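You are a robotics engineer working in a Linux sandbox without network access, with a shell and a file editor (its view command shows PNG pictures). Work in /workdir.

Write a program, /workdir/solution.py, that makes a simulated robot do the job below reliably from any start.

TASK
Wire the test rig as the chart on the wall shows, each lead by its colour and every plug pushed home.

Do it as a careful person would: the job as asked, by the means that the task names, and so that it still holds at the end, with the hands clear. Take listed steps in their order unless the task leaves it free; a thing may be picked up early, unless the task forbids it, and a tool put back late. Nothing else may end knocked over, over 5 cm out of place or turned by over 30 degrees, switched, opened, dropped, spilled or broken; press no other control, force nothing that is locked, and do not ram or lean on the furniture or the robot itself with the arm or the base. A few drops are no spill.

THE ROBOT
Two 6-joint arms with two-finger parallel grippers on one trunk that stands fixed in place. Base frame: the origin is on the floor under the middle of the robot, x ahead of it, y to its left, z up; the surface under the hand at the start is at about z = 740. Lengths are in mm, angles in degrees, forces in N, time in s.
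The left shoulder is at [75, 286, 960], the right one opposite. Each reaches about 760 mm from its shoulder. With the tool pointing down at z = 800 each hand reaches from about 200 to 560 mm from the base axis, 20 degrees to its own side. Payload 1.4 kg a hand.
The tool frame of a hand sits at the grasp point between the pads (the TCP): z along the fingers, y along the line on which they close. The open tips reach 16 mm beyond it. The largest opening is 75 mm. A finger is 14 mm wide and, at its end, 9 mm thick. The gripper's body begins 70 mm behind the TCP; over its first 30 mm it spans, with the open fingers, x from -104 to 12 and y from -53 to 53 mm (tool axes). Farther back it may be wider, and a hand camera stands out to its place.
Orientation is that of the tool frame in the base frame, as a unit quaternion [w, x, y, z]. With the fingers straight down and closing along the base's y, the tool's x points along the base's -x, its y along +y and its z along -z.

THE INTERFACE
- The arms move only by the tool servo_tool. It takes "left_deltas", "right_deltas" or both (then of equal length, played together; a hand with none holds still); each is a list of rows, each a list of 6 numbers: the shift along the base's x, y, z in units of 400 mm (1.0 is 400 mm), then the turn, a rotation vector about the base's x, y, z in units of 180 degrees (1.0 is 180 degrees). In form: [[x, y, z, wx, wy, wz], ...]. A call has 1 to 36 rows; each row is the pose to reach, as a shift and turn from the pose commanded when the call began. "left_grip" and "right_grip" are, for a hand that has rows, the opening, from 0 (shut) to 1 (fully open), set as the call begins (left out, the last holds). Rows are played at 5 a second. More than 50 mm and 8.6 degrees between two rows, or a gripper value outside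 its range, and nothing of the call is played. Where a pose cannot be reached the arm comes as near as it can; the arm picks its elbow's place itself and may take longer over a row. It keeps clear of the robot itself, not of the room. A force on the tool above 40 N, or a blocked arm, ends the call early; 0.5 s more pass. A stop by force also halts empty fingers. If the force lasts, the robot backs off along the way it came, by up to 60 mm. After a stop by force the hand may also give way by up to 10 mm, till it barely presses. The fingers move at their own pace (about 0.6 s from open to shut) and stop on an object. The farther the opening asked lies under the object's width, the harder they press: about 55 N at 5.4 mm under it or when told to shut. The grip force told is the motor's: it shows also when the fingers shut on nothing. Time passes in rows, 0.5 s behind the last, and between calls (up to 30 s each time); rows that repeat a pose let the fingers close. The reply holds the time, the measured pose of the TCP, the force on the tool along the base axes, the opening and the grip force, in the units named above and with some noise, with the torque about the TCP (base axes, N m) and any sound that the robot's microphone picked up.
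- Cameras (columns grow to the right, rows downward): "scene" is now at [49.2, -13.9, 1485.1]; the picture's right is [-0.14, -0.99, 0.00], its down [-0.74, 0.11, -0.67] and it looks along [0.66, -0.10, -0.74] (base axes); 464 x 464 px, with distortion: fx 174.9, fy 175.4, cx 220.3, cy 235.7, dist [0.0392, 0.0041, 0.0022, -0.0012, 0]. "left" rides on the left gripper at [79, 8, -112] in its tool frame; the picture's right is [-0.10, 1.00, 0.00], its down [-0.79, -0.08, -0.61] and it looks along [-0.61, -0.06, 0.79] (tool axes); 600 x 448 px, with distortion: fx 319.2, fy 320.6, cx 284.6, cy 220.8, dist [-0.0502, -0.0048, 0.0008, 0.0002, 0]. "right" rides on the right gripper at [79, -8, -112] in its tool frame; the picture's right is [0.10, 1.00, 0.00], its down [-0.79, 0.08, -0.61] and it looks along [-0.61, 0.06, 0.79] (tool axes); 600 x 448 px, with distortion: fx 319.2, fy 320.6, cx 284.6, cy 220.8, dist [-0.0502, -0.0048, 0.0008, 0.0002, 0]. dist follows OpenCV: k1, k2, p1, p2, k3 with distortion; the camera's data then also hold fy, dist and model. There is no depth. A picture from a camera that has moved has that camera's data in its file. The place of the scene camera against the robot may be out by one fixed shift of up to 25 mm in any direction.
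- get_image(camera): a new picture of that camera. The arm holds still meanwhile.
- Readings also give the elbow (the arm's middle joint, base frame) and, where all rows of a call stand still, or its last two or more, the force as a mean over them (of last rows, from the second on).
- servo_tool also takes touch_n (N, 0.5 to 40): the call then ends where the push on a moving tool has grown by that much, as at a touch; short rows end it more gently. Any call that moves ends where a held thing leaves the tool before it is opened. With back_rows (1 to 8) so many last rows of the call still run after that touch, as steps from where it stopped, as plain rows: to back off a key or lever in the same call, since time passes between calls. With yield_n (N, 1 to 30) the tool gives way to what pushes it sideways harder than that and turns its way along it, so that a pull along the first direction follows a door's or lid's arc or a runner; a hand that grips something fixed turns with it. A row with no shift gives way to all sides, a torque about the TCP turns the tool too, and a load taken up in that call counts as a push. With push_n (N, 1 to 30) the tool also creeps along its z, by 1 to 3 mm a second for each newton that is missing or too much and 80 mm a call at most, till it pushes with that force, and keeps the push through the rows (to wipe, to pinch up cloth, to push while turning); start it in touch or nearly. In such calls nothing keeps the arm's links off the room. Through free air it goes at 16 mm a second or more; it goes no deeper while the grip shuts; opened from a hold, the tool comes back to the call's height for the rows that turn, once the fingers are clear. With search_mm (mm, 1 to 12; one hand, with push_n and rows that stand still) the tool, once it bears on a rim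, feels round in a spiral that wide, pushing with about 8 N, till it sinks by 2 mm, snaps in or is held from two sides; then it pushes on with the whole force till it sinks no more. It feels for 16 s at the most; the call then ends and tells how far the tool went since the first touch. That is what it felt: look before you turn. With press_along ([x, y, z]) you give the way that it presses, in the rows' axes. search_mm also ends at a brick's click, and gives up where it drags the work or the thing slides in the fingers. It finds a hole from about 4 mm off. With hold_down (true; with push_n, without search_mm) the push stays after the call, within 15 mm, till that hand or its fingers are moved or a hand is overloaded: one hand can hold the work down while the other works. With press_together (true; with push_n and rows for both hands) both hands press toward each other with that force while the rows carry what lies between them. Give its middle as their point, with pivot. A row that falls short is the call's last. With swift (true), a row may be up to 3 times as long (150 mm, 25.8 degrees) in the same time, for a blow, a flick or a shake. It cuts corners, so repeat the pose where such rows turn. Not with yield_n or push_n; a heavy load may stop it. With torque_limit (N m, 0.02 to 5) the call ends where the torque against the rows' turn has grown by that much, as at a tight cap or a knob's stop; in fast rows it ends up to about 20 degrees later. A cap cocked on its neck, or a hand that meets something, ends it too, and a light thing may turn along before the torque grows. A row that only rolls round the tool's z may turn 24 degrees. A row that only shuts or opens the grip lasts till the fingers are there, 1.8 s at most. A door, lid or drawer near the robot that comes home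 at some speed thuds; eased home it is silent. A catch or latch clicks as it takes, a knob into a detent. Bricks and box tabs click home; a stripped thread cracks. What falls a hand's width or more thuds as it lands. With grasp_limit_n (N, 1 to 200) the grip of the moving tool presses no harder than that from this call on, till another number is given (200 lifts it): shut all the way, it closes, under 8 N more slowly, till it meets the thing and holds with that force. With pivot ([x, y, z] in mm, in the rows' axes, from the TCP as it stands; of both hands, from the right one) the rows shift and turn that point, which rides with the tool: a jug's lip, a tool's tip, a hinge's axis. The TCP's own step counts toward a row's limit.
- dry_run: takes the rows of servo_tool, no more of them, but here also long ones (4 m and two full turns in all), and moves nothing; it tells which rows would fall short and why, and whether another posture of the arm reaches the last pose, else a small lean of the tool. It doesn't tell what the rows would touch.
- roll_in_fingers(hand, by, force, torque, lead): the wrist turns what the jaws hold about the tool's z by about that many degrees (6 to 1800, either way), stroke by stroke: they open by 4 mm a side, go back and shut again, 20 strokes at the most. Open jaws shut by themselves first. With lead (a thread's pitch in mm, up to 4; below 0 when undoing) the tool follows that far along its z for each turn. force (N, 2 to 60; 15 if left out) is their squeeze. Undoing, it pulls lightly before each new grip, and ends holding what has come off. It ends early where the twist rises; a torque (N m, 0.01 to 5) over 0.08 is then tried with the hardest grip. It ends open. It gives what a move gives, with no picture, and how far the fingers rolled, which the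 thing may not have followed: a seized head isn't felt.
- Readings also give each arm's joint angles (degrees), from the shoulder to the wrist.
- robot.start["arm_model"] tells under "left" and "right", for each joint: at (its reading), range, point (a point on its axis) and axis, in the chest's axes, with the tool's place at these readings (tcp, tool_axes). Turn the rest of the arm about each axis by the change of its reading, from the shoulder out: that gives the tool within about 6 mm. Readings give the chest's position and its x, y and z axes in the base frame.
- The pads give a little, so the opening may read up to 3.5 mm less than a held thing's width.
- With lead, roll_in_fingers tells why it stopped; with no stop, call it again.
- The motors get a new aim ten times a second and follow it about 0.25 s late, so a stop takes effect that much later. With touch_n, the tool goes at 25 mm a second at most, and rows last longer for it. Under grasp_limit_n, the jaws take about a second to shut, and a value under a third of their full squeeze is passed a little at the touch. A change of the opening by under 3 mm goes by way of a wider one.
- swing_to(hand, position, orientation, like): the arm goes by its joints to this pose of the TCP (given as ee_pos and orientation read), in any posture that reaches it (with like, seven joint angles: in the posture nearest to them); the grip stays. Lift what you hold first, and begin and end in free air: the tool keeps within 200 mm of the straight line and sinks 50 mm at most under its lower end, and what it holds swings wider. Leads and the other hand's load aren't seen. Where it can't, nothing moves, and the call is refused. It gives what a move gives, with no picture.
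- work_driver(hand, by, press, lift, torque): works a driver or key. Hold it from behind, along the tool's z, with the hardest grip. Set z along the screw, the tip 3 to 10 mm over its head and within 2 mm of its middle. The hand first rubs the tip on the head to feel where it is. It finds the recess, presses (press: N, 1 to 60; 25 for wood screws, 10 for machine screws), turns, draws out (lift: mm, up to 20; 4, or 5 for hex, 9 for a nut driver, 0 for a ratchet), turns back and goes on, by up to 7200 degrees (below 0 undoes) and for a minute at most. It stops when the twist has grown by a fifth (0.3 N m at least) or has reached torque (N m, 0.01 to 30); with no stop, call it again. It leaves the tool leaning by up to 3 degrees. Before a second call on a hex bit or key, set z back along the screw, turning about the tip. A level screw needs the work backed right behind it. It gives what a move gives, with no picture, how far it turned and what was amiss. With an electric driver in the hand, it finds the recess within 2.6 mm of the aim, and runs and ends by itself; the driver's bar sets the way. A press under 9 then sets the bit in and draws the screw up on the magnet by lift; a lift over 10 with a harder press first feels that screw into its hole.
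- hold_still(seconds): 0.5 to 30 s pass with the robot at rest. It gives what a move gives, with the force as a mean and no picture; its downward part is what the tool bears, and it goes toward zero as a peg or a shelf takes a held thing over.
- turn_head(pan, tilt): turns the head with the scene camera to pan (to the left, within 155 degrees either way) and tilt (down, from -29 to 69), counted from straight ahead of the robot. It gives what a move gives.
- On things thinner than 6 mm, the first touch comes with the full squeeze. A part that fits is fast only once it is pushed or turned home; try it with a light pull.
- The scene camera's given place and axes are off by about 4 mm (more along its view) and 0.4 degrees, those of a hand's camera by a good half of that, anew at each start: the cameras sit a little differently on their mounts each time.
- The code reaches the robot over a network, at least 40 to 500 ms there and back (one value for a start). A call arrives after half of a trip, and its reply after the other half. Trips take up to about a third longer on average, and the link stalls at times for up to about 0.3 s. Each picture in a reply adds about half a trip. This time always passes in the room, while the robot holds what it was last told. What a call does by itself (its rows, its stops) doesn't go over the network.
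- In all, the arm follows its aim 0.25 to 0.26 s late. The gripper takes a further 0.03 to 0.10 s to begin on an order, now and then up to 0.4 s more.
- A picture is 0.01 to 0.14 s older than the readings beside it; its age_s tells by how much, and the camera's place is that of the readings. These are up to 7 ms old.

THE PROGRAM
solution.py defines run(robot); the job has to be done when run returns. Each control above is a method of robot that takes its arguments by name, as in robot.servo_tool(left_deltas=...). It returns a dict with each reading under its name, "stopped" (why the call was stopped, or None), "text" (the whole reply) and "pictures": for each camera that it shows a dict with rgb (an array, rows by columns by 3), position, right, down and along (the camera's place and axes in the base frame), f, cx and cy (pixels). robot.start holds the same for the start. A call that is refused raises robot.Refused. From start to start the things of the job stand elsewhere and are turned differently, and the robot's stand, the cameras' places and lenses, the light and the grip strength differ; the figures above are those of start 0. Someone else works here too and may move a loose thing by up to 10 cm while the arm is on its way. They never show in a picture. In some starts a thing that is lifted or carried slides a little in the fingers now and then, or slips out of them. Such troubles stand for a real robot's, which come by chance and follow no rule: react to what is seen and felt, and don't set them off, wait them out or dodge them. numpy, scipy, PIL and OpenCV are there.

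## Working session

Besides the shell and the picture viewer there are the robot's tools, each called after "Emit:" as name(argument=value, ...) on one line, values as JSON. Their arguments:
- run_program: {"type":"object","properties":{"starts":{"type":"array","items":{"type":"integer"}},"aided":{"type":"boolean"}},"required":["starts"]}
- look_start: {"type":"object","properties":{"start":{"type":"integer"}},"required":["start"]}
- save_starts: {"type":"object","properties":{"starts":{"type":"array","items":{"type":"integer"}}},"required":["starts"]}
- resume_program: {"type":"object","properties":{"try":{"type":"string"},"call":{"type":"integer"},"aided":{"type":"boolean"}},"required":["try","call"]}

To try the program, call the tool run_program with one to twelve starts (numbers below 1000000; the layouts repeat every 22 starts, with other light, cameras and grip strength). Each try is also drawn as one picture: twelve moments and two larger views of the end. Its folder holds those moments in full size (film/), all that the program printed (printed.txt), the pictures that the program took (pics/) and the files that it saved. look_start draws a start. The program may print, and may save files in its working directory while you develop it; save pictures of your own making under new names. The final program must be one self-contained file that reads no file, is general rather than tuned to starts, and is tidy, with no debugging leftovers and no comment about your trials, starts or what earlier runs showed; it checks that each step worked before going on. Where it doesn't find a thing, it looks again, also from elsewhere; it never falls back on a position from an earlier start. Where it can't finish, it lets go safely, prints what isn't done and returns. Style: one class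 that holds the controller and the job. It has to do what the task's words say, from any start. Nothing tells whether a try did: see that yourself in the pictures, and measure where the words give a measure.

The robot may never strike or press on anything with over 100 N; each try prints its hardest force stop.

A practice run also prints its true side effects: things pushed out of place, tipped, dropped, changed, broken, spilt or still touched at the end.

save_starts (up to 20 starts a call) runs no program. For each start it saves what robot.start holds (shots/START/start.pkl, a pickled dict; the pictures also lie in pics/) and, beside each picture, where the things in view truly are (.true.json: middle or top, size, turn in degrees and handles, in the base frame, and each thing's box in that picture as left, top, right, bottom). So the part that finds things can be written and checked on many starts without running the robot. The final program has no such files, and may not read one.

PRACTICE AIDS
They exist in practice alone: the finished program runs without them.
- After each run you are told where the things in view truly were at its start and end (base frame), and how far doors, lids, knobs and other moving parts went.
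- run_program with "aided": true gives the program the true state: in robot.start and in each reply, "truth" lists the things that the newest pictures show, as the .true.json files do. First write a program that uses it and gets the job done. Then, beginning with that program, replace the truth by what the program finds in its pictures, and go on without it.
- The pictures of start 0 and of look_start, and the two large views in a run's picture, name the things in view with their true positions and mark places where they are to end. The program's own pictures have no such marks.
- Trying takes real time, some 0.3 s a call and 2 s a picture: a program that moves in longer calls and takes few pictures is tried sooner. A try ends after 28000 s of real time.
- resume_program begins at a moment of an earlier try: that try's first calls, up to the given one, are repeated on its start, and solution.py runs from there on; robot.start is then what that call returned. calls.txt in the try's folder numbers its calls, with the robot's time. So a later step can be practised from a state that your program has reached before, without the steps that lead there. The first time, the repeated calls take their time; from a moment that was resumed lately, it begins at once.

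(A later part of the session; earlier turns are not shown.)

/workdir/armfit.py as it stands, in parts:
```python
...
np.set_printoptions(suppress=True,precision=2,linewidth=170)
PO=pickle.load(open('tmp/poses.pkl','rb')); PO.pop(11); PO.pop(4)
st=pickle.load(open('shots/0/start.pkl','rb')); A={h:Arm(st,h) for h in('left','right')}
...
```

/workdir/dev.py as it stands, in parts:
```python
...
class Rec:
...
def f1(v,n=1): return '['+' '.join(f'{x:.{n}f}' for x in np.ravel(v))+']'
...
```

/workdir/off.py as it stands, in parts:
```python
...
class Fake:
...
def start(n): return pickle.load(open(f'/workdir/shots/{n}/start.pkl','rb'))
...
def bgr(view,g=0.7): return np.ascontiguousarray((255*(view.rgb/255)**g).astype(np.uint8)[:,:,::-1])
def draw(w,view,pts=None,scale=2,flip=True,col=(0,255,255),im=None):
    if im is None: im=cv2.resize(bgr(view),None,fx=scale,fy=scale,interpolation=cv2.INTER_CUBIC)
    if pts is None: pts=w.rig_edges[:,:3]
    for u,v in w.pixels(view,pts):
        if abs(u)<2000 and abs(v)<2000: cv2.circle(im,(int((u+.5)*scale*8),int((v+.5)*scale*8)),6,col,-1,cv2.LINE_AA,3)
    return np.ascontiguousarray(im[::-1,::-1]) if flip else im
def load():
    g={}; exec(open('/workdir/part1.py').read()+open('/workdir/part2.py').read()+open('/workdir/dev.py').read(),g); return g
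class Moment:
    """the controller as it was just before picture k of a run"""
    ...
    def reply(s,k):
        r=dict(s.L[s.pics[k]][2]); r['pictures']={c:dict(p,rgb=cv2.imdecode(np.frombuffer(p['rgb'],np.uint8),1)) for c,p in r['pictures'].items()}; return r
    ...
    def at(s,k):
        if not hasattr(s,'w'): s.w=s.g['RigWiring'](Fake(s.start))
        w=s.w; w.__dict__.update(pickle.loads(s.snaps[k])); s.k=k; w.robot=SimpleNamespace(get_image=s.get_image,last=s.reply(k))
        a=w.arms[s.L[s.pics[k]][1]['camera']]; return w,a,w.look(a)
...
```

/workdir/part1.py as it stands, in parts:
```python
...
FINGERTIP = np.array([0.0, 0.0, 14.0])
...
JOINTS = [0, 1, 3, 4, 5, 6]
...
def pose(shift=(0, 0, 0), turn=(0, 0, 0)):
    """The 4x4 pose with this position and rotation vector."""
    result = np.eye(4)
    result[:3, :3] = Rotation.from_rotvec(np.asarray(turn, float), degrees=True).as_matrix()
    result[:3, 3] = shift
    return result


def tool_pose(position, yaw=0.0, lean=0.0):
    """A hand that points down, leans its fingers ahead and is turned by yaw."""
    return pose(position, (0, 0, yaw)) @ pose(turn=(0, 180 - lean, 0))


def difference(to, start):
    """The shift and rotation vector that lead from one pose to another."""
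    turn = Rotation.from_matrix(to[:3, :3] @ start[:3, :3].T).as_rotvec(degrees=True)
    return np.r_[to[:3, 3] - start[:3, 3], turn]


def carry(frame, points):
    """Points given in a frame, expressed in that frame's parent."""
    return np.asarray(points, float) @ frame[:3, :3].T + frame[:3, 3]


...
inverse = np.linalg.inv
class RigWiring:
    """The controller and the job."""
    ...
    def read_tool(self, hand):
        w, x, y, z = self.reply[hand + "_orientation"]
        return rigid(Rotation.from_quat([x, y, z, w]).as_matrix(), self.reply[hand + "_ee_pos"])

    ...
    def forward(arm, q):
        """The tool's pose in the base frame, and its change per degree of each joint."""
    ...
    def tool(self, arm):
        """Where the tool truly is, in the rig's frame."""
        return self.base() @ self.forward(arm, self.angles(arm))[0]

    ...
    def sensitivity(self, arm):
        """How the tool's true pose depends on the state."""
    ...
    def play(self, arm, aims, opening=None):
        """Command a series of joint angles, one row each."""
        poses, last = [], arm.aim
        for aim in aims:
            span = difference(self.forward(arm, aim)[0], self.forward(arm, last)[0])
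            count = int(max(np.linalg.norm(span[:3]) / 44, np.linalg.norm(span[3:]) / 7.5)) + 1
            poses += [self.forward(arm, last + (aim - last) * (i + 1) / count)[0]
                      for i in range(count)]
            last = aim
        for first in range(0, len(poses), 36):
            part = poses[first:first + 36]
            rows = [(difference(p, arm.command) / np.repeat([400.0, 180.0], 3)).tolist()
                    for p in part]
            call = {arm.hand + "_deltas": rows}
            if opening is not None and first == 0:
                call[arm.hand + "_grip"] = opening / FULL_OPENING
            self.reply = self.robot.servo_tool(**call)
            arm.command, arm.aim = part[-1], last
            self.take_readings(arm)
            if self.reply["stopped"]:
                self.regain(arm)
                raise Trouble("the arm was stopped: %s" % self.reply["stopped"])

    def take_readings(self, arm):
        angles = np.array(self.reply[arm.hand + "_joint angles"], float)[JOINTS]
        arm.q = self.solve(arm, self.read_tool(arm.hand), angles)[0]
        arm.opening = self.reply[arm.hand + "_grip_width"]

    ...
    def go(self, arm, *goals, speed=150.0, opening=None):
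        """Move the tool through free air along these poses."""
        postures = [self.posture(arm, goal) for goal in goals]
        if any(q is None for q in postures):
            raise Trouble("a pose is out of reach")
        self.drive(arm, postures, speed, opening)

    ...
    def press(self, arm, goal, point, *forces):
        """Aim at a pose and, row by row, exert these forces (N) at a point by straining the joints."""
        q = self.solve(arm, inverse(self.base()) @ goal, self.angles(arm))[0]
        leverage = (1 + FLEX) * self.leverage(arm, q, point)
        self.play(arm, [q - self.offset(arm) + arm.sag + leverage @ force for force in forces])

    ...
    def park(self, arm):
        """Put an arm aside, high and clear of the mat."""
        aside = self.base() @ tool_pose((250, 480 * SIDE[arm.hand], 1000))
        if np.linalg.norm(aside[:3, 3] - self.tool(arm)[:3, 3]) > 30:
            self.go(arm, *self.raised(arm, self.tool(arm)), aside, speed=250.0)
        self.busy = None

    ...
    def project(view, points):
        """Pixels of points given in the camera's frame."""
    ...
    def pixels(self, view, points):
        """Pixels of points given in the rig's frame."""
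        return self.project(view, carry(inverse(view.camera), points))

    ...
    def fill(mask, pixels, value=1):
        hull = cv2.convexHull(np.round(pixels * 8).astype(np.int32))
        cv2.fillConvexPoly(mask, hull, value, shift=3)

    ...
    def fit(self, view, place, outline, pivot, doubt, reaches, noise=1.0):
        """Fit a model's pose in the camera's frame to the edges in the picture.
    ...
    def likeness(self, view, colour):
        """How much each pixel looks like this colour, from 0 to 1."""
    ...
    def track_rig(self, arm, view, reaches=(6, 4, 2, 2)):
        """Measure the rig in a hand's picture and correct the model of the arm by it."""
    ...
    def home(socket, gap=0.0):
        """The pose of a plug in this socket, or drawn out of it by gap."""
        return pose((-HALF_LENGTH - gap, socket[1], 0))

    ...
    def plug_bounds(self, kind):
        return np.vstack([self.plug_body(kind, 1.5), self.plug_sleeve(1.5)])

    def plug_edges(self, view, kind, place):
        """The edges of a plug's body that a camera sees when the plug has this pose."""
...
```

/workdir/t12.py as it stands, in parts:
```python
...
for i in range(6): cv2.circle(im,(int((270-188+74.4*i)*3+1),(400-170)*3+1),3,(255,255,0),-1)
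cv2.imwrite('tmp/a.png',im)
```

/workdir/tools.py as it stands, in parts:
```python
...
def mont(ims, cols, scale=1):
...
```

```bash
cd /workdir && cat > t16.py <<'E'
# zoom on the held plug in some pictures, with the model's edges
from off import *
from tools import mont
g=load(); globals().update(g); M=Moment(sys.argv[1],g); ims=[]
for k in eval(sys.argv[2]):
    w,a,v=M.at(k); w.note=lambda *a:None
    if a.held: w.track_rig(a,v)
    s=4; im=cv2.resize(bgr(v),None,fx=s,fy=s,interpolation=cv2.INTER_CUBIC)
    if a.held and len(sys.argv)<4:
        P=w.tool(a)@a.held.place
        e=w.plug_edges(v,a.held.kind,inverse(v.camera)@P)
        draw(w,v,carry(P,e[:,:3]),s,False,(255,0,255),im); draw(w,v,None,s,False,(0,255,255),im)
    c=w.project(v,carry(inverse(a.mount),(0,0,10)))*s
    x,y=int(c[0]),int(c[1]); im=np.ascontiguousarray(im[y-200:y+200,x-210:x+210][::-1,::-1]); cv2.putText(im,str(k),(5,20),0,.7,(0,255,255),2); ims.append(im)
cv2.imwrite('tmp/a.png',mont(ims,3))
E
python t16.py 020_start0 "[31,32,33,34,18,19]"
```

```text
(no output)
```

View /workdir/tmp/a.png

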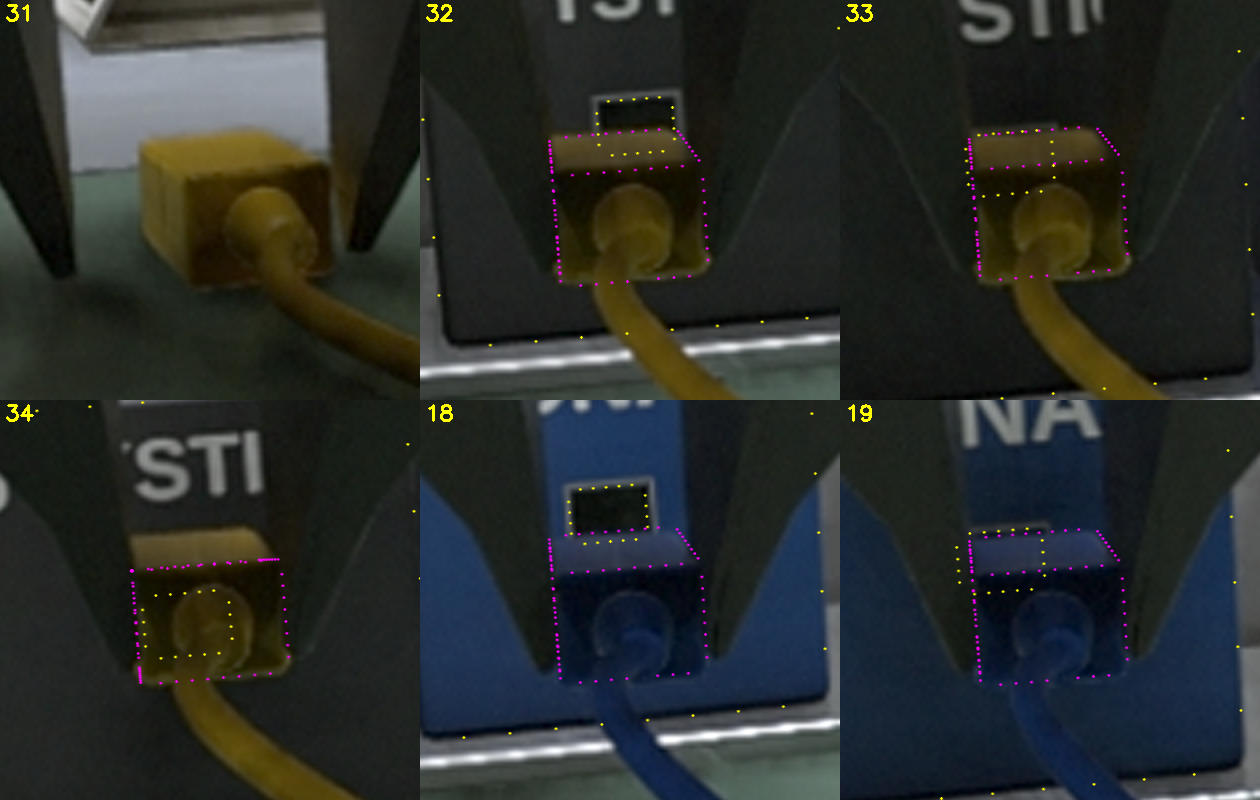

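```bash
cd /workdir
cat > t17.py <<'E'
# dataset of measured tool poses
from off import *
g=load(); globals().update(g); out=[]
for run in sys.argv[1:]:
    M=Moment(run,g); seen=False; ref=None
    for k in sorted(M.snaps):
        if k<9: continue
        w,a,v=M.at(k); w.note=lambda *x:None
        if not w.track_rig(a,v): continue
        clear=SimpleNamespace(**vars(v)); clear.free=v.free.copy()
        plugs=[(w.home(s),s[2]) for s in w.plugged]+([(w.tool(a)@a.held.place,a.held.kind)] if a.held else [])
        for p,kind in plugs: w.fill(clear.free,w.pixels(v,carry(p,w.plug_bounds(kind))),0)
        place=inverse(v.camera); D=np.diag(np.repeat([5.,1.5],3)**2); T=w.tool(a)
        f=w.fit(clear,place,lambda _:w.rig_edges,place@pose(T[:3,3]),D,(3,2,2))
        if f.count<60 or f.share<0.6: continue
        meas=inverse(f.place)@inverse(a.mount)
        i=M.pics[k]; hist=[np.array(r[a.hand+'_joint angles'])[JOINTS] for n,kk,r in M.L[:i] if n=='servo_tool' and a.hand+'_deltas' in kk][-8:]
        out.append(dict(run=run,k=k,hand=a.hand,meas=meas,cov=f.doubt,q=a.q,aim=a.aim,state=w.state.copy(),held=bool(a.held),hist=np.array(hist),ekf=T,arm=a,stops=sum(1 for n,kk,r in M.L[:i] if r.get('stopped') and a.hand in r['stopped'])))
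    print(run,len(out),flush=True)
pickle.dump(out,open('tmp/poses.pkl','wb'))
E
time python t17.py 020_start0 020_start1 020_start4
```

```text
020_start0 208
020_start1 390
020_start4 590
real	1m20.983s
user	1m17.673s
sys	0m2.493s
```

```bash
cd /workdir && cat > t18.py <<'E'
from off import *
g=load(); globals().update(g); D=pickle.load(open('tmp/poses.pkl','rb')); w=RigWiring(Fake(start(0)))
def play(hist,b):
    t=hist[0].copy()
    for q in hist[1:]: t=np.clip(t,q-b,q+b)
    return (hist[-1]-t)/b
def grav(a,q):
    T,J=w.forward(a,q); p=carry(T,(-10,0,-100)); sweep=np.degrees(J[:3])+np.cross(J[3:].T,p-T[:3,3]).T
    return sweep[2]/200
def solve(run,feats,show=True):
    S=[d for d in D if d['run']==run and d['stops']==0] if 'lag' in feats else [d for d in D if d['run']==run]
    st=S[-1]['state']; A=[];y=[];W=[]
    for d in S:
        a=d['arm']; w.state=st.copy(); w.state[a.passing]=0; a.aim=a.q
        T=w.tool(a); sens=w.sensitivity(a); J=sens[:,a.lasting]; r=difference(d['meas'],T)
        cols=[sens[:,:4]]; z=np.zeros((6,6))
        F={'off':np.ones(6),'play':play(np.vstack([d['hist']]),0.12),'lag':d['aim']-d['q'],'grav':grav(a,d['q']),'q':(d['q']-[0,25,110,0,100,0])/50}
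        for f in feats:
            cols+= [J*F[f],z] if a.hand=='left' else [z,J*F[f]]
        C=d['cov']+np.diag([.2,.2,.2,.05,.05,.05])**2; Lw=np.linalg.cholesky(inverse(C)).T
        A.append(np.hstack(cols)); y.append(r); W.append(Lw)
    wt=np.ones(len(A))
    for it in range(6):
        AA=np.vstack([k*L@a for k,L,a in zip(wt,W,A)]); yy=np.concatenate([k*L@r for k,L,r in zip(wt,W,y)])
        H=AA.T@AA+np.diag(np.r_[[.01]*4,[1.]*(AA.shape[1]-4)]); x=np.linalg.solve(H,AA.T@yy)
        R=np.array([r-a@x for a,r in zip(A,y)]); n=np.array([np.linalg.norm(L@r) for L,r in zip(W,R)]); wt=1/np.sqrt(1+(n/4)**2)
    print(run,feats,len(S),'chi',round(np.median(n),2),'mad',1.48*np.median(np.abs(R),0))
    if show:
        for i,f in enumerate(feats):
            if f!='off': print('   ',f,'L',x[4+12*i:10+12*i],'R',x[10+12*i:16+12*i])
for run in ('020_start0','020_start1','020_start4'):
    solve(run,['off']); solve(run,['off','play']); solve(run,['off','play','grav']); solve(run,['off','play','grav','q'],False); solve(run,['off','play','grav','lag'],True)
E
python t18.py
```

```text
020_start0 ['off'] 208 chi 7.57 mad [1.62 1.19 2.81 0.19 1.64 0.23]
020_start0 ['off', 'play'] 208 chi 5.27 mad [1.25 0.8  2.8  0.16 1.61 0.13]
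    play L [-0.16 -0.03 -0.02 -0.03 -0.   -0.  ] R [-0.17  0.05  0.01 -0.   -0.08 -0.03]
020_start0 ['off', 'play', 'grav'] 208 chi 4.38 mad [1.2  0.76 1.99 0.16 1.25 0.16]
    play L [-0.14 -0.05 -0.03 -0.07  0.    0.01] R [-0.16 -0.02  0.   -0.04 -0.05 -0.04]
    grav L [ 0.   -0.5   0.23 -0.32 -0.84 -0.24] R [ 0.   -0.32  0.19 -0.57 -2.74  0.28]
020_start0 ['off', 'play', 'grav', 'q'] 208 chi 4.09 mad [1.01 0.9  1.96 0.13 1.16 0.15]
020_start0 ['off', 'play', 'grav', 'lag'] 53 chi 4.35 mad [0.72 0.36 1.67 0.07 1.15 0.1 ]
    play L [-0.12 -0.01  0.   -0.01 -0.03  0.02] R [-0.08 -0.   -0.05  0.   -0.02 -0.02]
    grav L [ 0.   -0.45 -0.15  0.02 -1.56 -0.49] R [ 0.   -0.27  0.1  -0.99 -1.93  0.05]
    lag L [-0.23 -0.05 -0.07 -0.14 -0.09 -0.15] R [-0.22  0.33  0.07 -0.09 -0.03  0.01]
020_start1 ['off'] 182 chi 5.95 mad [1.14 0.99 1.44 0.1  1.16 0.2 ]
020_start1 ['off', 'play'] 182 chi 4.62 mad [1.   0.48 1.38 0.09 1.12 0.15]
    play L [-0.15  0.03 -0.03 -0.11 -0.06 -0.1 ] R [-0.13 -0.01 -0.03 -0.02 -0.02 -0.01]
020_start1 ['off', 'play', 'grav'] 182 chi 3.81 mad [0.75 0.48 1.31 0.08 0.95 0.13]
    play L [-0.16  0.03  0.02 -0.06 -0.06 -0.1 ] R [-0.13 -0.01 -0.02 -0.04 -0.04 -0.02]
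    grav L [ 0.   -0.06 -0.45 -0.78 -2.91 -0.54] R [ 0.   -0.14 -0.22 -0.46 -2.03  0.04]
020_start1 ['off', 'play', 'grav', 'q'] 182 chi 3.52 mad [0.67 0.44 1.24 0.09 0.85 0.1 ]
020_start1 ['off', 'play', 'grav', 'lag'] 57 chi 4.04 mad [0.58 0.57 1.59 0.11 0.91 0.11]
    play L [-0.11  0.02  0.04 -0.07  0.   -0.05] R [-0.12  0.01  0.01 -0.   -0.    0.  ]
    grav L [ 0.   -0.21 -0.3  -0.83 -3.07 -0.49] R [ 0.   -0.22 -0.15 -0.33 -1.44  0.02]
    lag L [-0.25 -0.06 -0.08 -0.06 -0.17 -0.09] R [-0.04  0.02 -0.01 -0.02 -0.06 -0.06]
020_start4 ['off'] 200 chi 6.92 mad [0.89 1.63 0.94 0.13 0.65 0.17]
020_start4 ['off', 'play'] 200 chi 5.0 mad [0.82 0.89 0.87 0.12 0.62 0.17]
    play L [-0.16 -0.02 -0.03 -0.08 -0.05 -0.06] R [-0.18 -0.01  0.01 -0.02 -0.09 -0.04]
020_start4 ['off', 'play', 'grav'] 200 chi 3.84 mad [0.61 0.78 0.97 0.15 0.52 0.19]
    play L [-0.15 -0.02 -0.03 -0.03 -0.05 -0.03] R [-0.17  0.    0.01 -0.   -0.06 -0.05]
    grav L [ 0.   -0.46  0.16 -0.74 -1.64 -0.22] R [ 0.   -0.09 -0.02 -0.6  -2.64 -0.59]
020_start4 ['off', 'play', 'grav', 'q'] 200 chi 3.41 mad [0.61 0.9  1.1  0.11 0.58 0.17]
020_start4 ['off', 'play', 'grav', 'lag'] 59 chi 3.17 mad [0.94 0.51 1.12 0.07 0.52 0.14]
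    play L [-0.19  0.    0.01 -0.02 -0.07 -0.05] R [-0.17  0.07  0.04 -0.02 -0.16 -0.02]
    grav L [ 0.   -0.38  0.14 -0.83 -2.17 -0.31] R [ 0.    0.07 -0.11 -0.26 -1.94  0.06]
    lag L [ 0.07 -0.08 -0.1  -0.09  0.1  -0.02] R [-0.04 -0.09 -0.04  0.03  0.22 -0.08]
```

```bash
cd /workdir && cat > t19.py <<'E'
exec(open('t18.py').read().split('def solve')[0])
run,hand=sys.argv[1:3]
S=[d for d in D if d['run']==run and d['hand']==hand]
st=S[-1]['state']
for d in S[:int(sys.argv[3])]:
    a=d['arm']; w.state=st.copy(); w.state[a.passing]=0; a.aim=a.q
    T=w.tool(a); r=difference(d['meas'],T); e=difference(d['meas'],d['ekf'])
    print(d['k'],'H' if d['held'] else ' ',f1(T[:3,3],0),'lean',round(np.degrees(np.arctan2(T[0,2],-T[2,2]))),'res',f1(r),'sd',f1(np.sqrt(np.diag(d['cov']))[[0,2,4]]),'vs ekf',f1(e[[0,2,4]]))
E
python t19.py 020_start1 left 32
```

```text
10   [-160 101 158] lean 7 res [-0.3 0.4 0.1 0.1 -0.3 -0.2] sd [0.7 0.7 0.2] vs ekf [0.2 0.6 0.1]
11   [-161 321 156] lean 7 res [-0.3 0.2 -0.1 -0.4 -0.1 -0.0] sd [1.0 0.9 0.3] vs ekf [0.2 -0.0 0.0]
12   [-252 324 136] lean -8 res [1.3 -0.5 0.3 -0.3 -0.6 0.1] sd [2.7 2.5 0.3] vs ekf [0.1 -0.0 -0.0]
13   [-256 102 133] lean -8 res [2.7 -0.9 0.2 0.2 -0.7 0.3] sd [1.0 1.6 0.4] vs ekf [-0.0 0.0 -0.0]
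14   [-138 359 166] lean 12 res [-0.3 0.1 -0.6 -0.8 -0.0 -0.1] sd [1.2 1.0 0.3] vs ekf [0.7 -1.1 -0.0]
18 H [-73 209 10] lean 45 res [0.4 0.5 2.2 -0.1 1.6 0.1] sd [0.2 0.3 0.2] vs ekf [0.6 2.0 1.6]
19 H [-47 208 10] lean 45 res [-0.9 -1.6 -0.7 -0.2 -0.5 -0.2] sd [0.1 0.2 0.2] vs ekf [-0.1 -0.4 -0.5]
20   [-48 211 59] lean 25 res [-0.7 -1.6 -0.1 -0.1 -0.1 -0.0] sd [0.2 0.2 0.2] vs ekf [-0.1 -0.1 -0.1]
21   [-161 16 155] lean 7 res [1.2 1.4 -1.2 0.3 -0.3 0.1] sd [0.7 0.7 0.2] vs ekf [-0.2 -0.3 -0.1]
22   [-111 16 24] lean 26 res [-1.1 -0.0 -0.2 0.4 0.8 -0.0] sd [0.4 0.4 0.2] vs ekf [0.4 1.2 0.6]
23   [-109 18 -10] lean 27 res [-1.8 0.1 -3.0 0.3 -0.7 0.1] sd [0.4 1.0 0.5] vs ekf [-0.2 -1.7 -0.9]
24   [-113 18 -23] lean 26 res [-0.7 1.5 -2.1 0.4 -0.3 0.1] sd [0.5 0.9 0.5] vs ekf [0.1 -1.0 -0.5]
25 H [-73 80 11] lean 45 res [0.6 0.9 1.4 0.3 1.5 -0.0] sd [0.2 0.3 0.2] vs ekf [0.6 1.8 1.4]
26 H [-46 79 11] lean 44 res [-0.7 -1.3 0.6 0.2 1.4 -0.2] sd [0.2 0.2 0.2] vs ekf [0.4 1.1 1.3]
27   [-48 81 60] lean 25 res [-1.6 -1.1 -0.8 0.2 -0.3 -0.1] sd [0.2 0.2 0.2] vs ekf [-0.4 -0.3 -0.3]
28   [-217 368 138] lean -3 res [-0.7 -1.0 0.2 -0.2 -0.5 0.2] sd [2.5 2.2 0.3] vs ekf [-1.2 -0.4 -0.2]
32 H [-72 293 8] lean 45 res [-0.3 0.4 -0.5 -0.4 -0.5 0.3] sd [0.3 0.4 0.3] vs ekf [-0.1 -0.7 -0.5]
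33 H [-45 290 10] lean 45 res [-0.6 0.6 -0.6 -0.4 -0.2 0.2] sd [0.2 0.3 0.3] vs ekf [-0.1 -0.3 -0.3]
34 H [-45 291 12] lean 46 res [-0.9 -0.5 -0.7 -0.4 -0.4 0.0] sd [0.2 0.3 0.3] vs ekf [-0.2 -0.4 -0.4]
35 H [-44 293 11] lean 45 res [-0.7 -1.7 -0.7 -0.4 -0.4 -0.1] sd [0.2 0.3 0.3] vs ekf [-0.1 -0.5 -0.5]
36 H [-44 292 12] lean 45 res [-0.1 0.2 0.6 -0.4 1.1 0.1] sd [0.2 0.2 0.3] vs ekf [0.5 0.8 1.0]
37   [-47 291 60] lean 26 res [-1.0 -1.1 -0.3 -0.4 -0.1 -0.2] sd [0.4 0.3 0.2] vs ekf [-0.2 -0.2 -0.2]
38   [-186 20 146] lean 3 res [1.3 1.1 -1.1 0.2 -0.3 0.0] sd [0.7 0.8 0.3] vs ekf [-0.3 -0.4 -0.1]
39   [-157 47 23] lean 13 res [-1.0 0.4 1.2 0.4 0.9 0.0] sd [0.6 0.6 0.2] vs ekf [0.3 2.0 0.7]
40   [-155 46 -11] lean 13 res [-1.8 0.3 -1.5 0.4 0.1 0.2] sd [0.7 1.1 0.4] vs ekf [-0.2 -0.4 -0.1]
41   [-155 44 -23] lean 13 res [-0.3 1.8 -1.6 0.4 -0.0 0.4] sd [0.7 1.4 0.5] vs ekf [-0.1 -0.6 -0.2]
42 H [-72 40 10] lean 45 res [-0.1 0.8 -2.0 0.3 -0.9 -0.0] sd [0.2 0.3 0.2] vs ekf [-0.3 -1.3 -1.0]
43 H [-46 39 11] lean 44 res [-1.2 -0.9 -0.2 0.2 0.9 -0.2] sd [0.2 0.2 0.2] vs ekf [0.2 0.7 0.8]
44   [-48 41 62] lean 26 res [-1.7 -1.0 -1.6 0.2 -0.3 -0.2] sd [0.3 0.2 0.2] vs ekf [-0.5 -0.4 -0.4]
51   [-50 373 59] lean 26 res [-0.6 0.0 -1.3 -0.7 -0.1 0.3] sd [0.9 0.5 0.3] vs ekf [-0.2 -0.5 -0.2]
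53   [-43 371 64] lean 28 res [-0.6 0.2 -1.4 -0.8 -0.1 0.2] sd [0.8 0.4 0.3] vs ekf [0.1 -0.7 -0.1]
54   [-231 80 147] lean -3 res [2.7 1.0 0.5 0.1 -0.3 0.1] sd [0.9 1.2 0.3] vs ekf [0.5 0.3 0.1]
```

```bash
cd /workdir && python t16.py 020_start1 "[49,50,66,73,80,81,87,88,93]"
```

```text
(no output)
```

View /workdir/tmp/a.png

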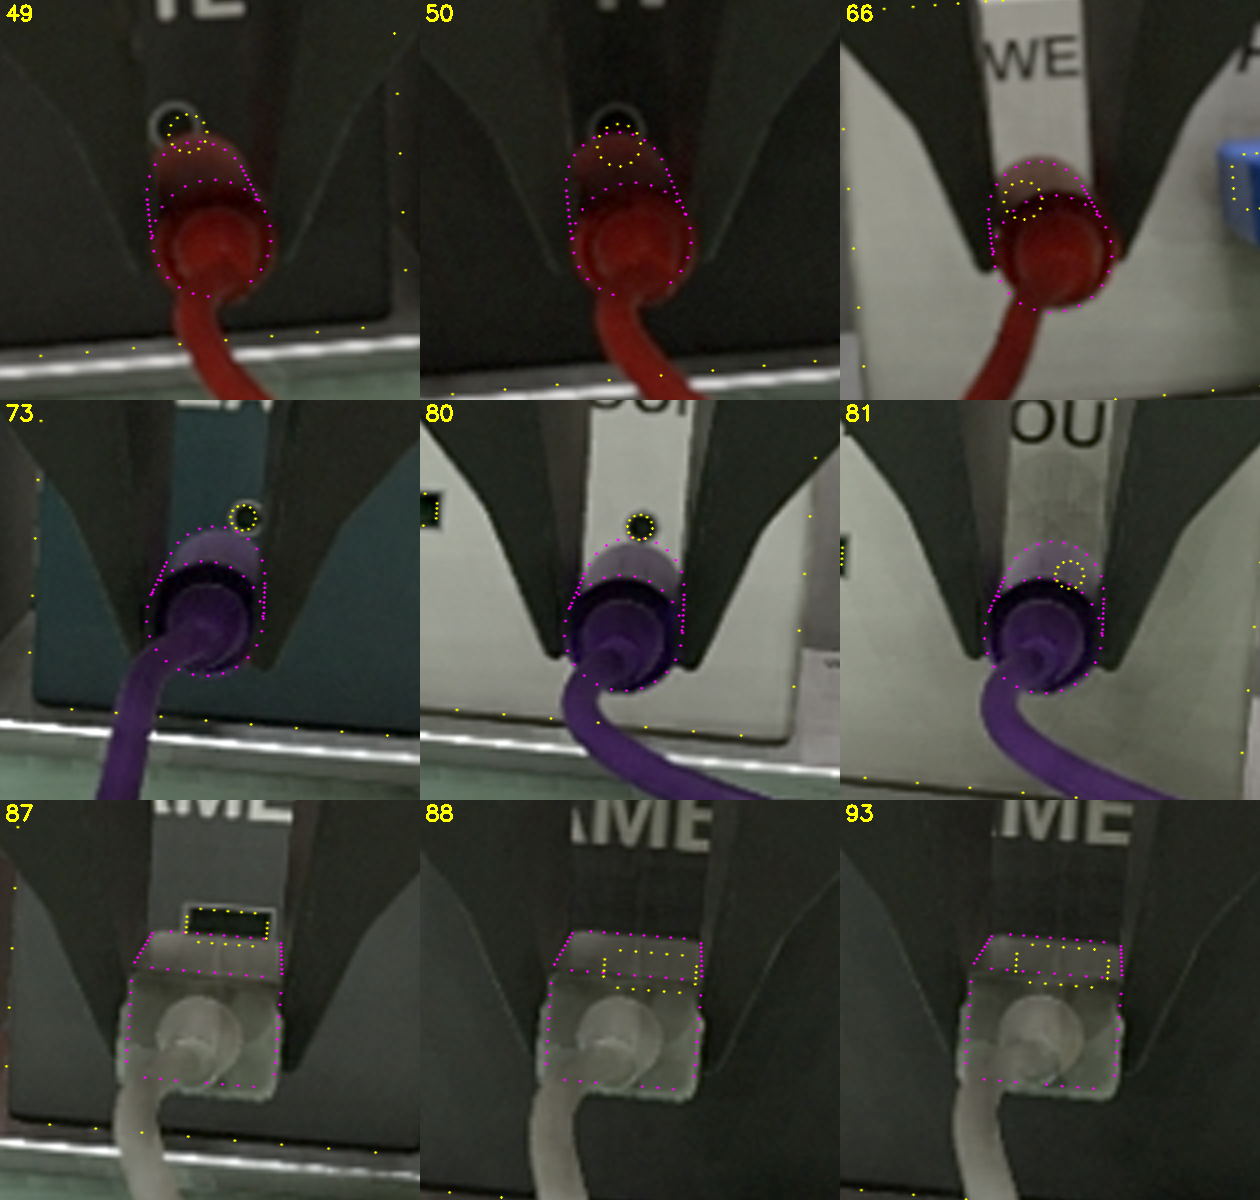

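```bash
cd /workdir && cat > t20.py <<'E'
from off import *
from tools import mont
g=load(); globals().update(g); ims=[]
for run,k in eval(sys.argv[1]):
    M=Moment(run,g); w,a,v=M.at(k); w.note=lambda *a:None
    ok=w.track_rig(a,v); print(k,ok,round(v.rig.share,2),v.rig.count,v.rig.change)
    s=2; im=cv2.resize(bgr(v,0.5),None,fx=s,fy=s,interpolation=cv2.INTER_CUBIC)
    im=draw(w,v,None,s,True,(0,255,255),im); ims.append(im[int(sys.argv[2]):int(sys.argv[3])])
cv2.imwrite('tmp/a.png',mont(ims,1))
E
python t20.py "[('020_start1',49),('020_start1',50)]" 150 700
```

```text
49 False 0.47 37 [-1.46  1.28 -0.41 -0.11  0.15  0.27]
50 True 0.5 34 [-0.17 -0.72 -0.2  -0.1   0.06 -0.02]
```

View /workdir/tmp/a.png

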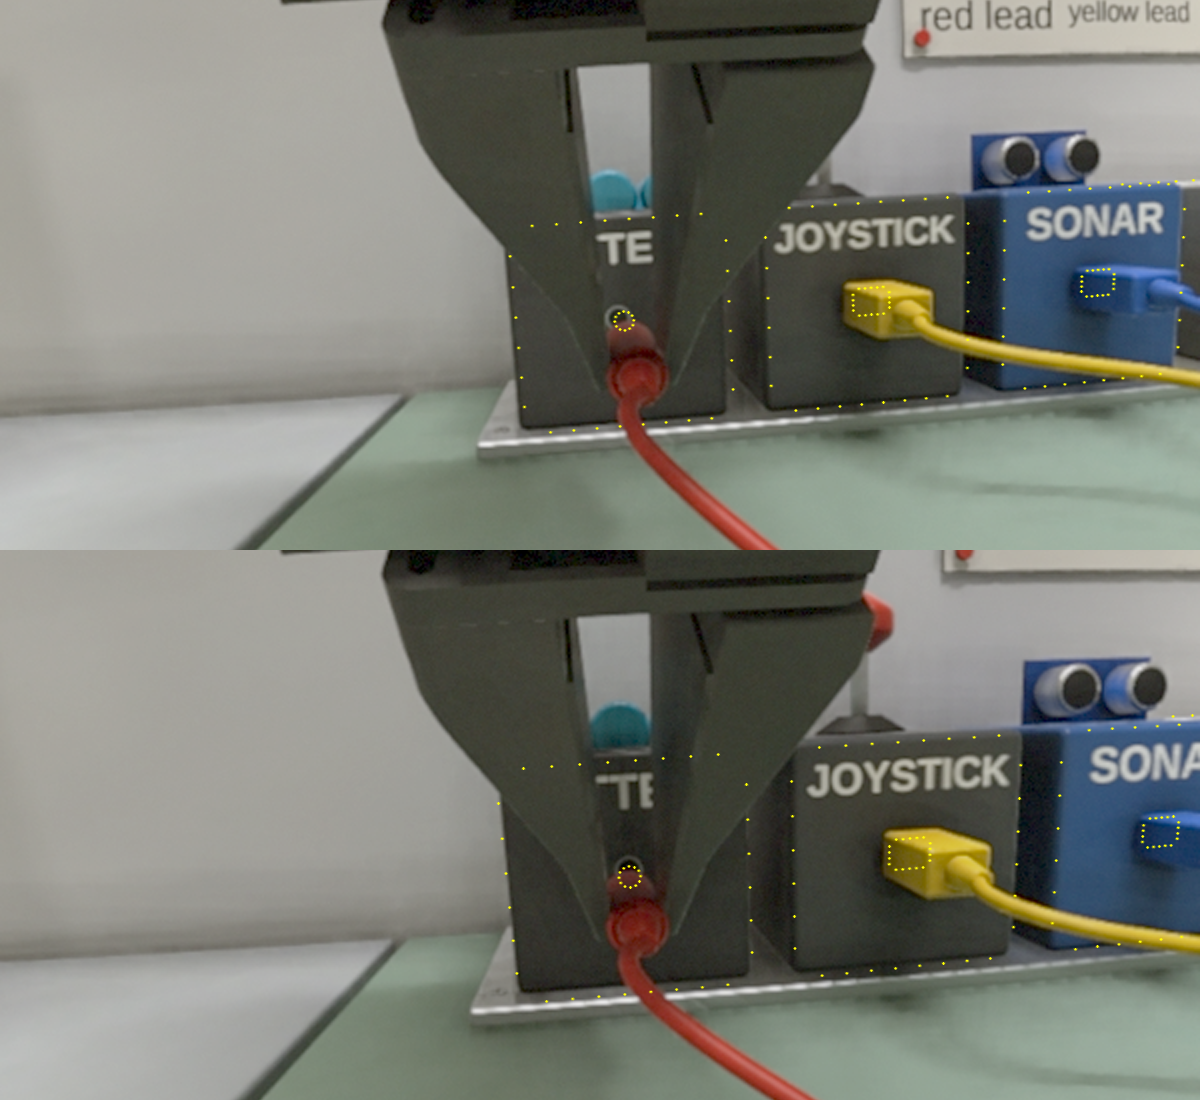

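```bash
cd /workdir && sed -i 's|f=w.fit(clear,place,lambda _:w.rig_edges,|E=w.rig_edges if v.camera[2,3]>100 else w.rig_edges[w.rig_edges[:,0]<30]\n        f=w.fit(clear,place,lambda _:E,|' t17.py && python t17.py 020_start0 020_start1 020_start4 && python - <<'E'
s=open('t18.py').read()
s=s.replace("'q':(d","'sgn':np.tanh(grav(a,d['q'])/0.04),'gx':grav2(a,d['q']),'q':(d").replace("def solve","def grav2(a,q):\n    T,J=w.forward(a,q); return np.cross(J[3:].T,T[:3,0]).T[2]*np.array([0,0,0,1,1,1])\ndef solve")
s=s[:s.index("for run in ('020")]+"""for run in ('020_start0','020_start1','020_start4'):
    solve(run,['off','play'],False); solve(run,['off','play','grav']); solve(run,['off','play','sgn']); solve(run,['off','play','grav','sgn','gx'])
"""
s=s.replace("if f!='off'","if f not in('off','play')")
open('t18.py','w').write(s)
E
python t18.py
```

```text
020_start0 208
020_start1 390
020_start4 591
020_start0 ['off', 'play'] 208 chi 4.37 mad [1.32 0.77 3.42 0.18 1.75 0.13]
020_start0 ['off', 'play', 'grav'] 208 chi 3.68 mad [1.06 0.71 2.29 0.17 1.3  0.14]
    grav L [ 0.   -0.47  0.23 -0.34 -0.86 -0.49] R [ 0.   -0.3   0.16 -0.42 -2.85  0.39]
020_start0 ['off', 'play', 'sgn'] 208 chi 3.67 mad [1.14 0.67 2.97 0.15 1.61 0.13]
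    sgn L [ 0.   -0.22 -0.14 -0.15 -0.08 -0.18] R [ 0.   -0.55  0.02 -0.1  -0.26  0.47]
020_start0 ['off', 'play', 'grav', 'sgn', 'gx'] 208 chi 3.46 mad [1.01 0.89 2.18 0.15 1.21 0.14]
    grav L [ 0.   -0.55  0.38  0.08 -1.35 -0.03] R [ 0.   -0.2  -0.17 -0.22 -3.11  0.01]
    sgn L [ 0.    0.75 -0.65 -0.15  0.1  -0.52] R [ 0.   -0.07  0.06 -0.04 -0.01  0.38]
    gx L [ 0.    0.    0.    0.06  0.22 -0.18] R [ 0.    0.    0.   -0.31 -0.09  0.08]
020_start1 ['off', 'play'] 182 chi 3.35 mad [0.78 0.52 1.45 0.1  1.01 0.15]
020_start1 ['off', 'play', 'grav'] 182 chi 3.05 mad [0.56 0.5  1.17 0.11 0.82 0.11]
    grav L [ 0.   -0.08 -0.45 -0.83 -2.67 -0.56] R [ 0.   -0.13 -0.23 -0.46 -2.14  0.12]
020_start1 ['off', 'play', 'sgn'] 182 chi 3.01 mad [0.62 0.47 1.48 0.09 0.91 0.11]
    sgn L [ 0.   -0.2   0.   -0.18 -0.2  -0.71] R [ 0.   -0.19  0.01 -0.09 -0.16  0.2 ]
020_start1 ['off', 'play', 'grav', 'sgn', 'gx'] 182 chi 2.81 mad [0.55 0.5  1.23 0.1  0.77 0.1 ]
    grav L [ 0.   -0.04 -0.57 -0.9  -2.01 -0.03] R [ 0.    0.   -0.25  0.16  0.21  0.  ]
    sgn L [ 0.   -0.08  0.32  0.03 -0.06 -0.81] R [ 0.   -0.1   0.13 -0.1  -0.19  0.05]
    gx L [ 0.    0.    0.   -0.13 -0.04 -0.16] R [ 0.    0.    0.   -0.45 -0.    0.02]
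020_start4 ['off', 'play'] 201 chi 4.68 mad [0.92 0.93 1.07 0.12 0.66 0.16]
020_start4 ['off', 'play', 'grav'] 201 chi 3.5 mad [0.58 0.75 0.79 0.14 0.45 0.18]
    grav L [ 0.   -0.49  0.21 -0.71 -1.53 -0.2 ] R [ 0.   -0.09 -0.   -0.59 -2.7  -1.01]
020_start4 ['off', 'play', 'sgn'] 201 chi 3.76 mad [0.73 0.91 0.93 0.11 0.59 0.18]
    sgn L [ 0.   -0.16  0.05 -0.22 -0.17 -0.25] R [ 0.   -0.22  0.13 -0.2  -0.21 -0.18]
020_start4 ['off', 'play', 'grav', 'sgn', 'gx'] 201 chi 3.23 mad [0.64 0.83 0.82 0.12 0.46 0.21]
    grav L [ 0.   -0.54  0.29 -0.64 -0.84 -0.01] R [ 0.   -0.12 -0.04 -0.17 -2.39 -0.01]
    sgn L [ 0.    0.8  -0.5  -0.02 -0.05 -0.28] R [ 0.    0.08  0.12 -0.14 -0.03 -0.31]
    gx L [ 0.    0.    0.   -0.14  0.23  0.01] R [ 0.    0.    0.   -0.21  0.02 -0.03]
```

```bash
cd /workdir && cat > job5.py <<'E'
def run(robot):
    rec=Rec(robot); w=RigWiring(rec); w.state[:4]=(-530,80,-778,0)
    a=w.arms['left']; w.park(w.arms['right'])
    Q=tool_pose((-150,150,80),0,45); P0=tool_pose((-190,120,120),10,30)
    def probe(tag):
        for i in range(2):
            a.sag[:]=0; w.go(a,P0); a.sag[:]=0; w.go(a,Q); print(tag,f1(difference(w.tool(a),Q)))
    probe('before')
    for i,(off,turn) in enumerate([((10,0,5),(0,2,0)),((-6,8,-9),(2,0,-2)),((0,0,0),(0,0,0))]):
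        a.command=pose(a.command[:3,3]+off,turn)@pose(-a.command[:3,3])@a.command
        probe('desync')
        goal=w.forward(a,a.q)[0]; x,y,z,ww=Rotation.from_matrix(goal[:3,:3]).as_quat(); t=w.reply['clock']
        w.reply=rec.swing_to(hand='left',position=goal[:3,3].tolist(),orientation=[ww,x,y,z],like=list(w.reply['left_joint angles']))
        print('swing',round(w.reply['clock']-t,1),f1(difference(w.read_tool('left'),goal)),w.reply['text'].split('\n')[-1][:150])
        a.command=goal; a.aim=a.q; w.take_readings(a)
        probe('after ')
    # what makes the arm count as blocked: shut fingers on the mat
    def resync():
        w.go(a,tool_pose((-40,250,40),0,45)@pose((0,0,-60)))
        goal=w.forward(a,a.q)[0]; x,y,z,ww=Rotation.from_matrix(goal[:3,:3]).as_quat()
        w.reply=rec.swing_to(hand='left',position=goal[:3,3].tolist(),orientation=[ww,x,y,z],like=list(w.reply['left_joint angles'])); a.command=goal; a.aim=a.q; w.take_readings(a)
    G=tool_pose((-200,250,-28),0,45); tip=carry(G,FINGERTIP)
    for name,F in [('tri22',np.r_[np.linspace(3,22,8),np.linspace(19,3,4)]),('tri22slow',np.r_[np.linspace(3,22,16),np.linspace(19,3,6)]),('tri26',np.r_[np.linspace(3,26,8),np.linspace(22,3,4)]),('dwell10',np.r_[np.linspace(3,10,4),10,10]),('dwell14',np.r_[np.linspace(3,14,4),14,14]),('dwell22',np.r_[np.linspace(3,22,8),22,22,np.linspace(22,3,5)])]:
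        w.go(a,pose((0,0,30))@G,opening=0.0); w.go(a,G,speed=40.)
        try: w.press(a,G,tip,*np.outer(F,(0,0,-1))); print(name,'ok',f1(difference(a.command,w.read_tool('left'))))
        except Trouble as e: print(name,str(e)[20:70]); resync()
    w.go(a,Q)
E
cat part1.py part2.py dev.py job5.py > solution.py
```

```text
(no output)
```

Emit:
run_program(starts=[0])

```text
start 0: the program crashed; ended at 84 s after 36 calls; force stops 1, the hardest at 52 N; side effects: none; picture: runs/021_start0/film.png
truly, at the start (base frame, mm): red lead middle [342.0, 127.0, 743.0]; red plug middle [334.0, 302.0, 746.0], turned 2.0 degrees; red plug middle [350.0, -47.0, 746.0], turned -178.0 degrees; yellow lead middle [383.0, 130.0, 743.0]; yellow plug middle [369.0, 306.0, 746.0], turned 5.0 degrees; yellow plug middle [397.0, -46.0, 746.0], turned -175.0 degrees; blue lead middle [479.0, 110.0, 743.0]; blue plug middle [479.0, 286.0, 746.0], turned 0.0 degrees; blue plug middle [478.0, -67.0, 746.0], turned 180.0 degrees; green lead middle [313.0, -274.0, 743.0]; green plug middle [295.0, -98.0, 746.0], turned 6.0 degrees; green plug middle [330.0, -450.0, 746.0], turned -174.0 degrees; white lead middle [394.0, -335.0, 743.0]; white plug middle [411.0, -161.0, 746.0], turned -6.0 degrees; white plug middle [377.0, -509.0, 746.0], turned 174.0 degrees; purple lead middle [457.0, -314.0, 743.0]
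truly, at the end (base frame, mm): red lead middle [360.0, 121.0, 745.0]; red plug middle [337.0, 289.0, 747.0], turned 19.0 degrees; red plug middle [350.0, -51.0, 747.0], turned -179.0 degrees; yellow lead middle [386.0, 130.0, 743.0]; yellow plug middle [369.0, 306.0, 746.0], turned 5.0 degrees; yellow plug middle [397.0, -46.0, 746.0], turned -175.0 degrees; blue lead middle [479.0, 110.0, 743.0]; blue plug middle [479.0, 286.0, 746.0], turned 0.0 degrees; blue plug middle [478.0, -67.0, 746.0], turned 180.0 degrees; green lead middle [313.0, -274.0, 743.0]; green plug middle [295.0, -98.0, 746.0], turned 6.0 degrees; green plug middle [330.0, -450.0, 746.0], turned -174.0 degrees; white lead middle [394.0, -335.0, 743.0]; white plug middle [411.0, -161.0, 746.0], turned -6.0 degrees; white plug middle [377.0, -509.0, 746.0], turned 174.0 degrees; purple lead middle [457.0, -314.0, 743.0]
before [-1.2 -1.4 -0.2 -0.1 0.4 -0.1]
before [-1.4 -0.6 0.5 -0.1 0.1 -0.1]
desync [-9.0 -1.5 -0.8 -0.5 -2.2 -0.1]
desync [-10.9 -1.3 -1.7 -0.4 -2.3 0.1]
swing 0.8 [-0.3 -0.5 -0.0 -0.0 0.0 0.0] head pan, tilt: [-8.3, 48.1]
after  [-0.1 -0.3 0.7 -0.1 0.1 0.1]
after  [0.1 -1.2 1.7 -0.2 0.4 0.2]
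desync [6.3 -7.7 10.0 -2.1 0.2 2.0]
desync [5.3 -8.0 9.8 -2.1 0.2 2.2]
swing 0.8 [-0.4 -0.8 -0.2 -0.1 -0.0 0.1] head pan, tilt: [-8.3, 48.1]
after  [0.5 0.2 1.1 0.0 0.1 0.3]
after  [-0.7 -0.6 1.6 -0.2 0.1 0.1]
desync [-1.3 0.2 1.9 0.0 0.1 -0.1]
desync [-0.1 -2.6 2.6 -0.3 -0.0 0.0]
swing 0.8 [-0.3 -0.4 -0.1 -0.1 0.1 -0.0] head pan, tilt: [-8.3, 48.1]
after  [0.2 -0.4 1.8 -0.1 0.1 -0.1]
after  [-3.1 0.1 -0.2 -0.1 0.1 0.1]
   !! ["left hand out of reach, approached as far as the arm can: row 5 (row 5: the arm would meet the robot's body; short by 17.0 mm and 3.0 degrees)"]
tri22 ok [-19.2 8.1 -17.2 1.6 5.3 -0.9]
   !! ["left hand out of reach, approached as far as the arm can: row 1 (row 1: the arm would meet the robot's body; short by 35.0 mm and 6.0 degrees)"]
Traceback (most recent call last):
  File "solution.py", line 1417, in run
    w.go(a,pose((0,0,30))@G,opening=0.0); w.go(a,G,speed=40.)
                                          ~~~~^^^^^^^^^^^^^^^
  File "solution.py", line 333, in go
    self.drive(arm, postures, speed, opening)
    ~~~~~~~~~~^^^^^^^^^^^^^^^^^^^^^^^^^^^^^^^
  File "solution.py", line 325, in drive
    self.play(arm, aims + aims[-1:] * rest, opening)
    ~~~~~~~~~^^^^^^^^^^^^^^^^^^^^^^^^^^^^^^^^^^^^^^^
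  File "solution.py", line 290, in play
    raise Trouble("the arm was stopped: %s" % self.reply["stopped"])
<run_path>.Trouble: the arm was stopped: stopped in row 2 (left hand): the force on the tool passed its limit at 52 N (the readings are from after the stop); the commanded pose is now the measured one
```

```bash
cd /workdir
cat > t21.py <<'E'
from off import *
from tools import mont
g=load(); globals().update(g); ims=[]
for run,ks in eval(sys.argv[1]):
  M=Moment(run,g)
  for k in ks:
    w,a,v=M.at(k); w.note=lambda *a:None
    l=w.likeness(v,sys.argv[2]); im=bgr(v); m=np.dstack([(l*255).astype(np.uint8)]*3)
    ims+=[np.ascontiguousarray(x[::-1,::-1][130:400,90:510]) for x in (im,m)]
    cv2.putText(ims[-2],str(k),(5,20),0,.7,(0,255,255),2)
cv2.imwrite('tmp/a.png',mont(ims[::2]+ims[1::2],3) if len(ims)==6 else mont(ims,4,0.75))
E
python t21.py "[('020_start0',[139,140,141,145]),('020_start1',[106,107]),('020_start4',[125,126])]" white
```

```text
(no output)
```

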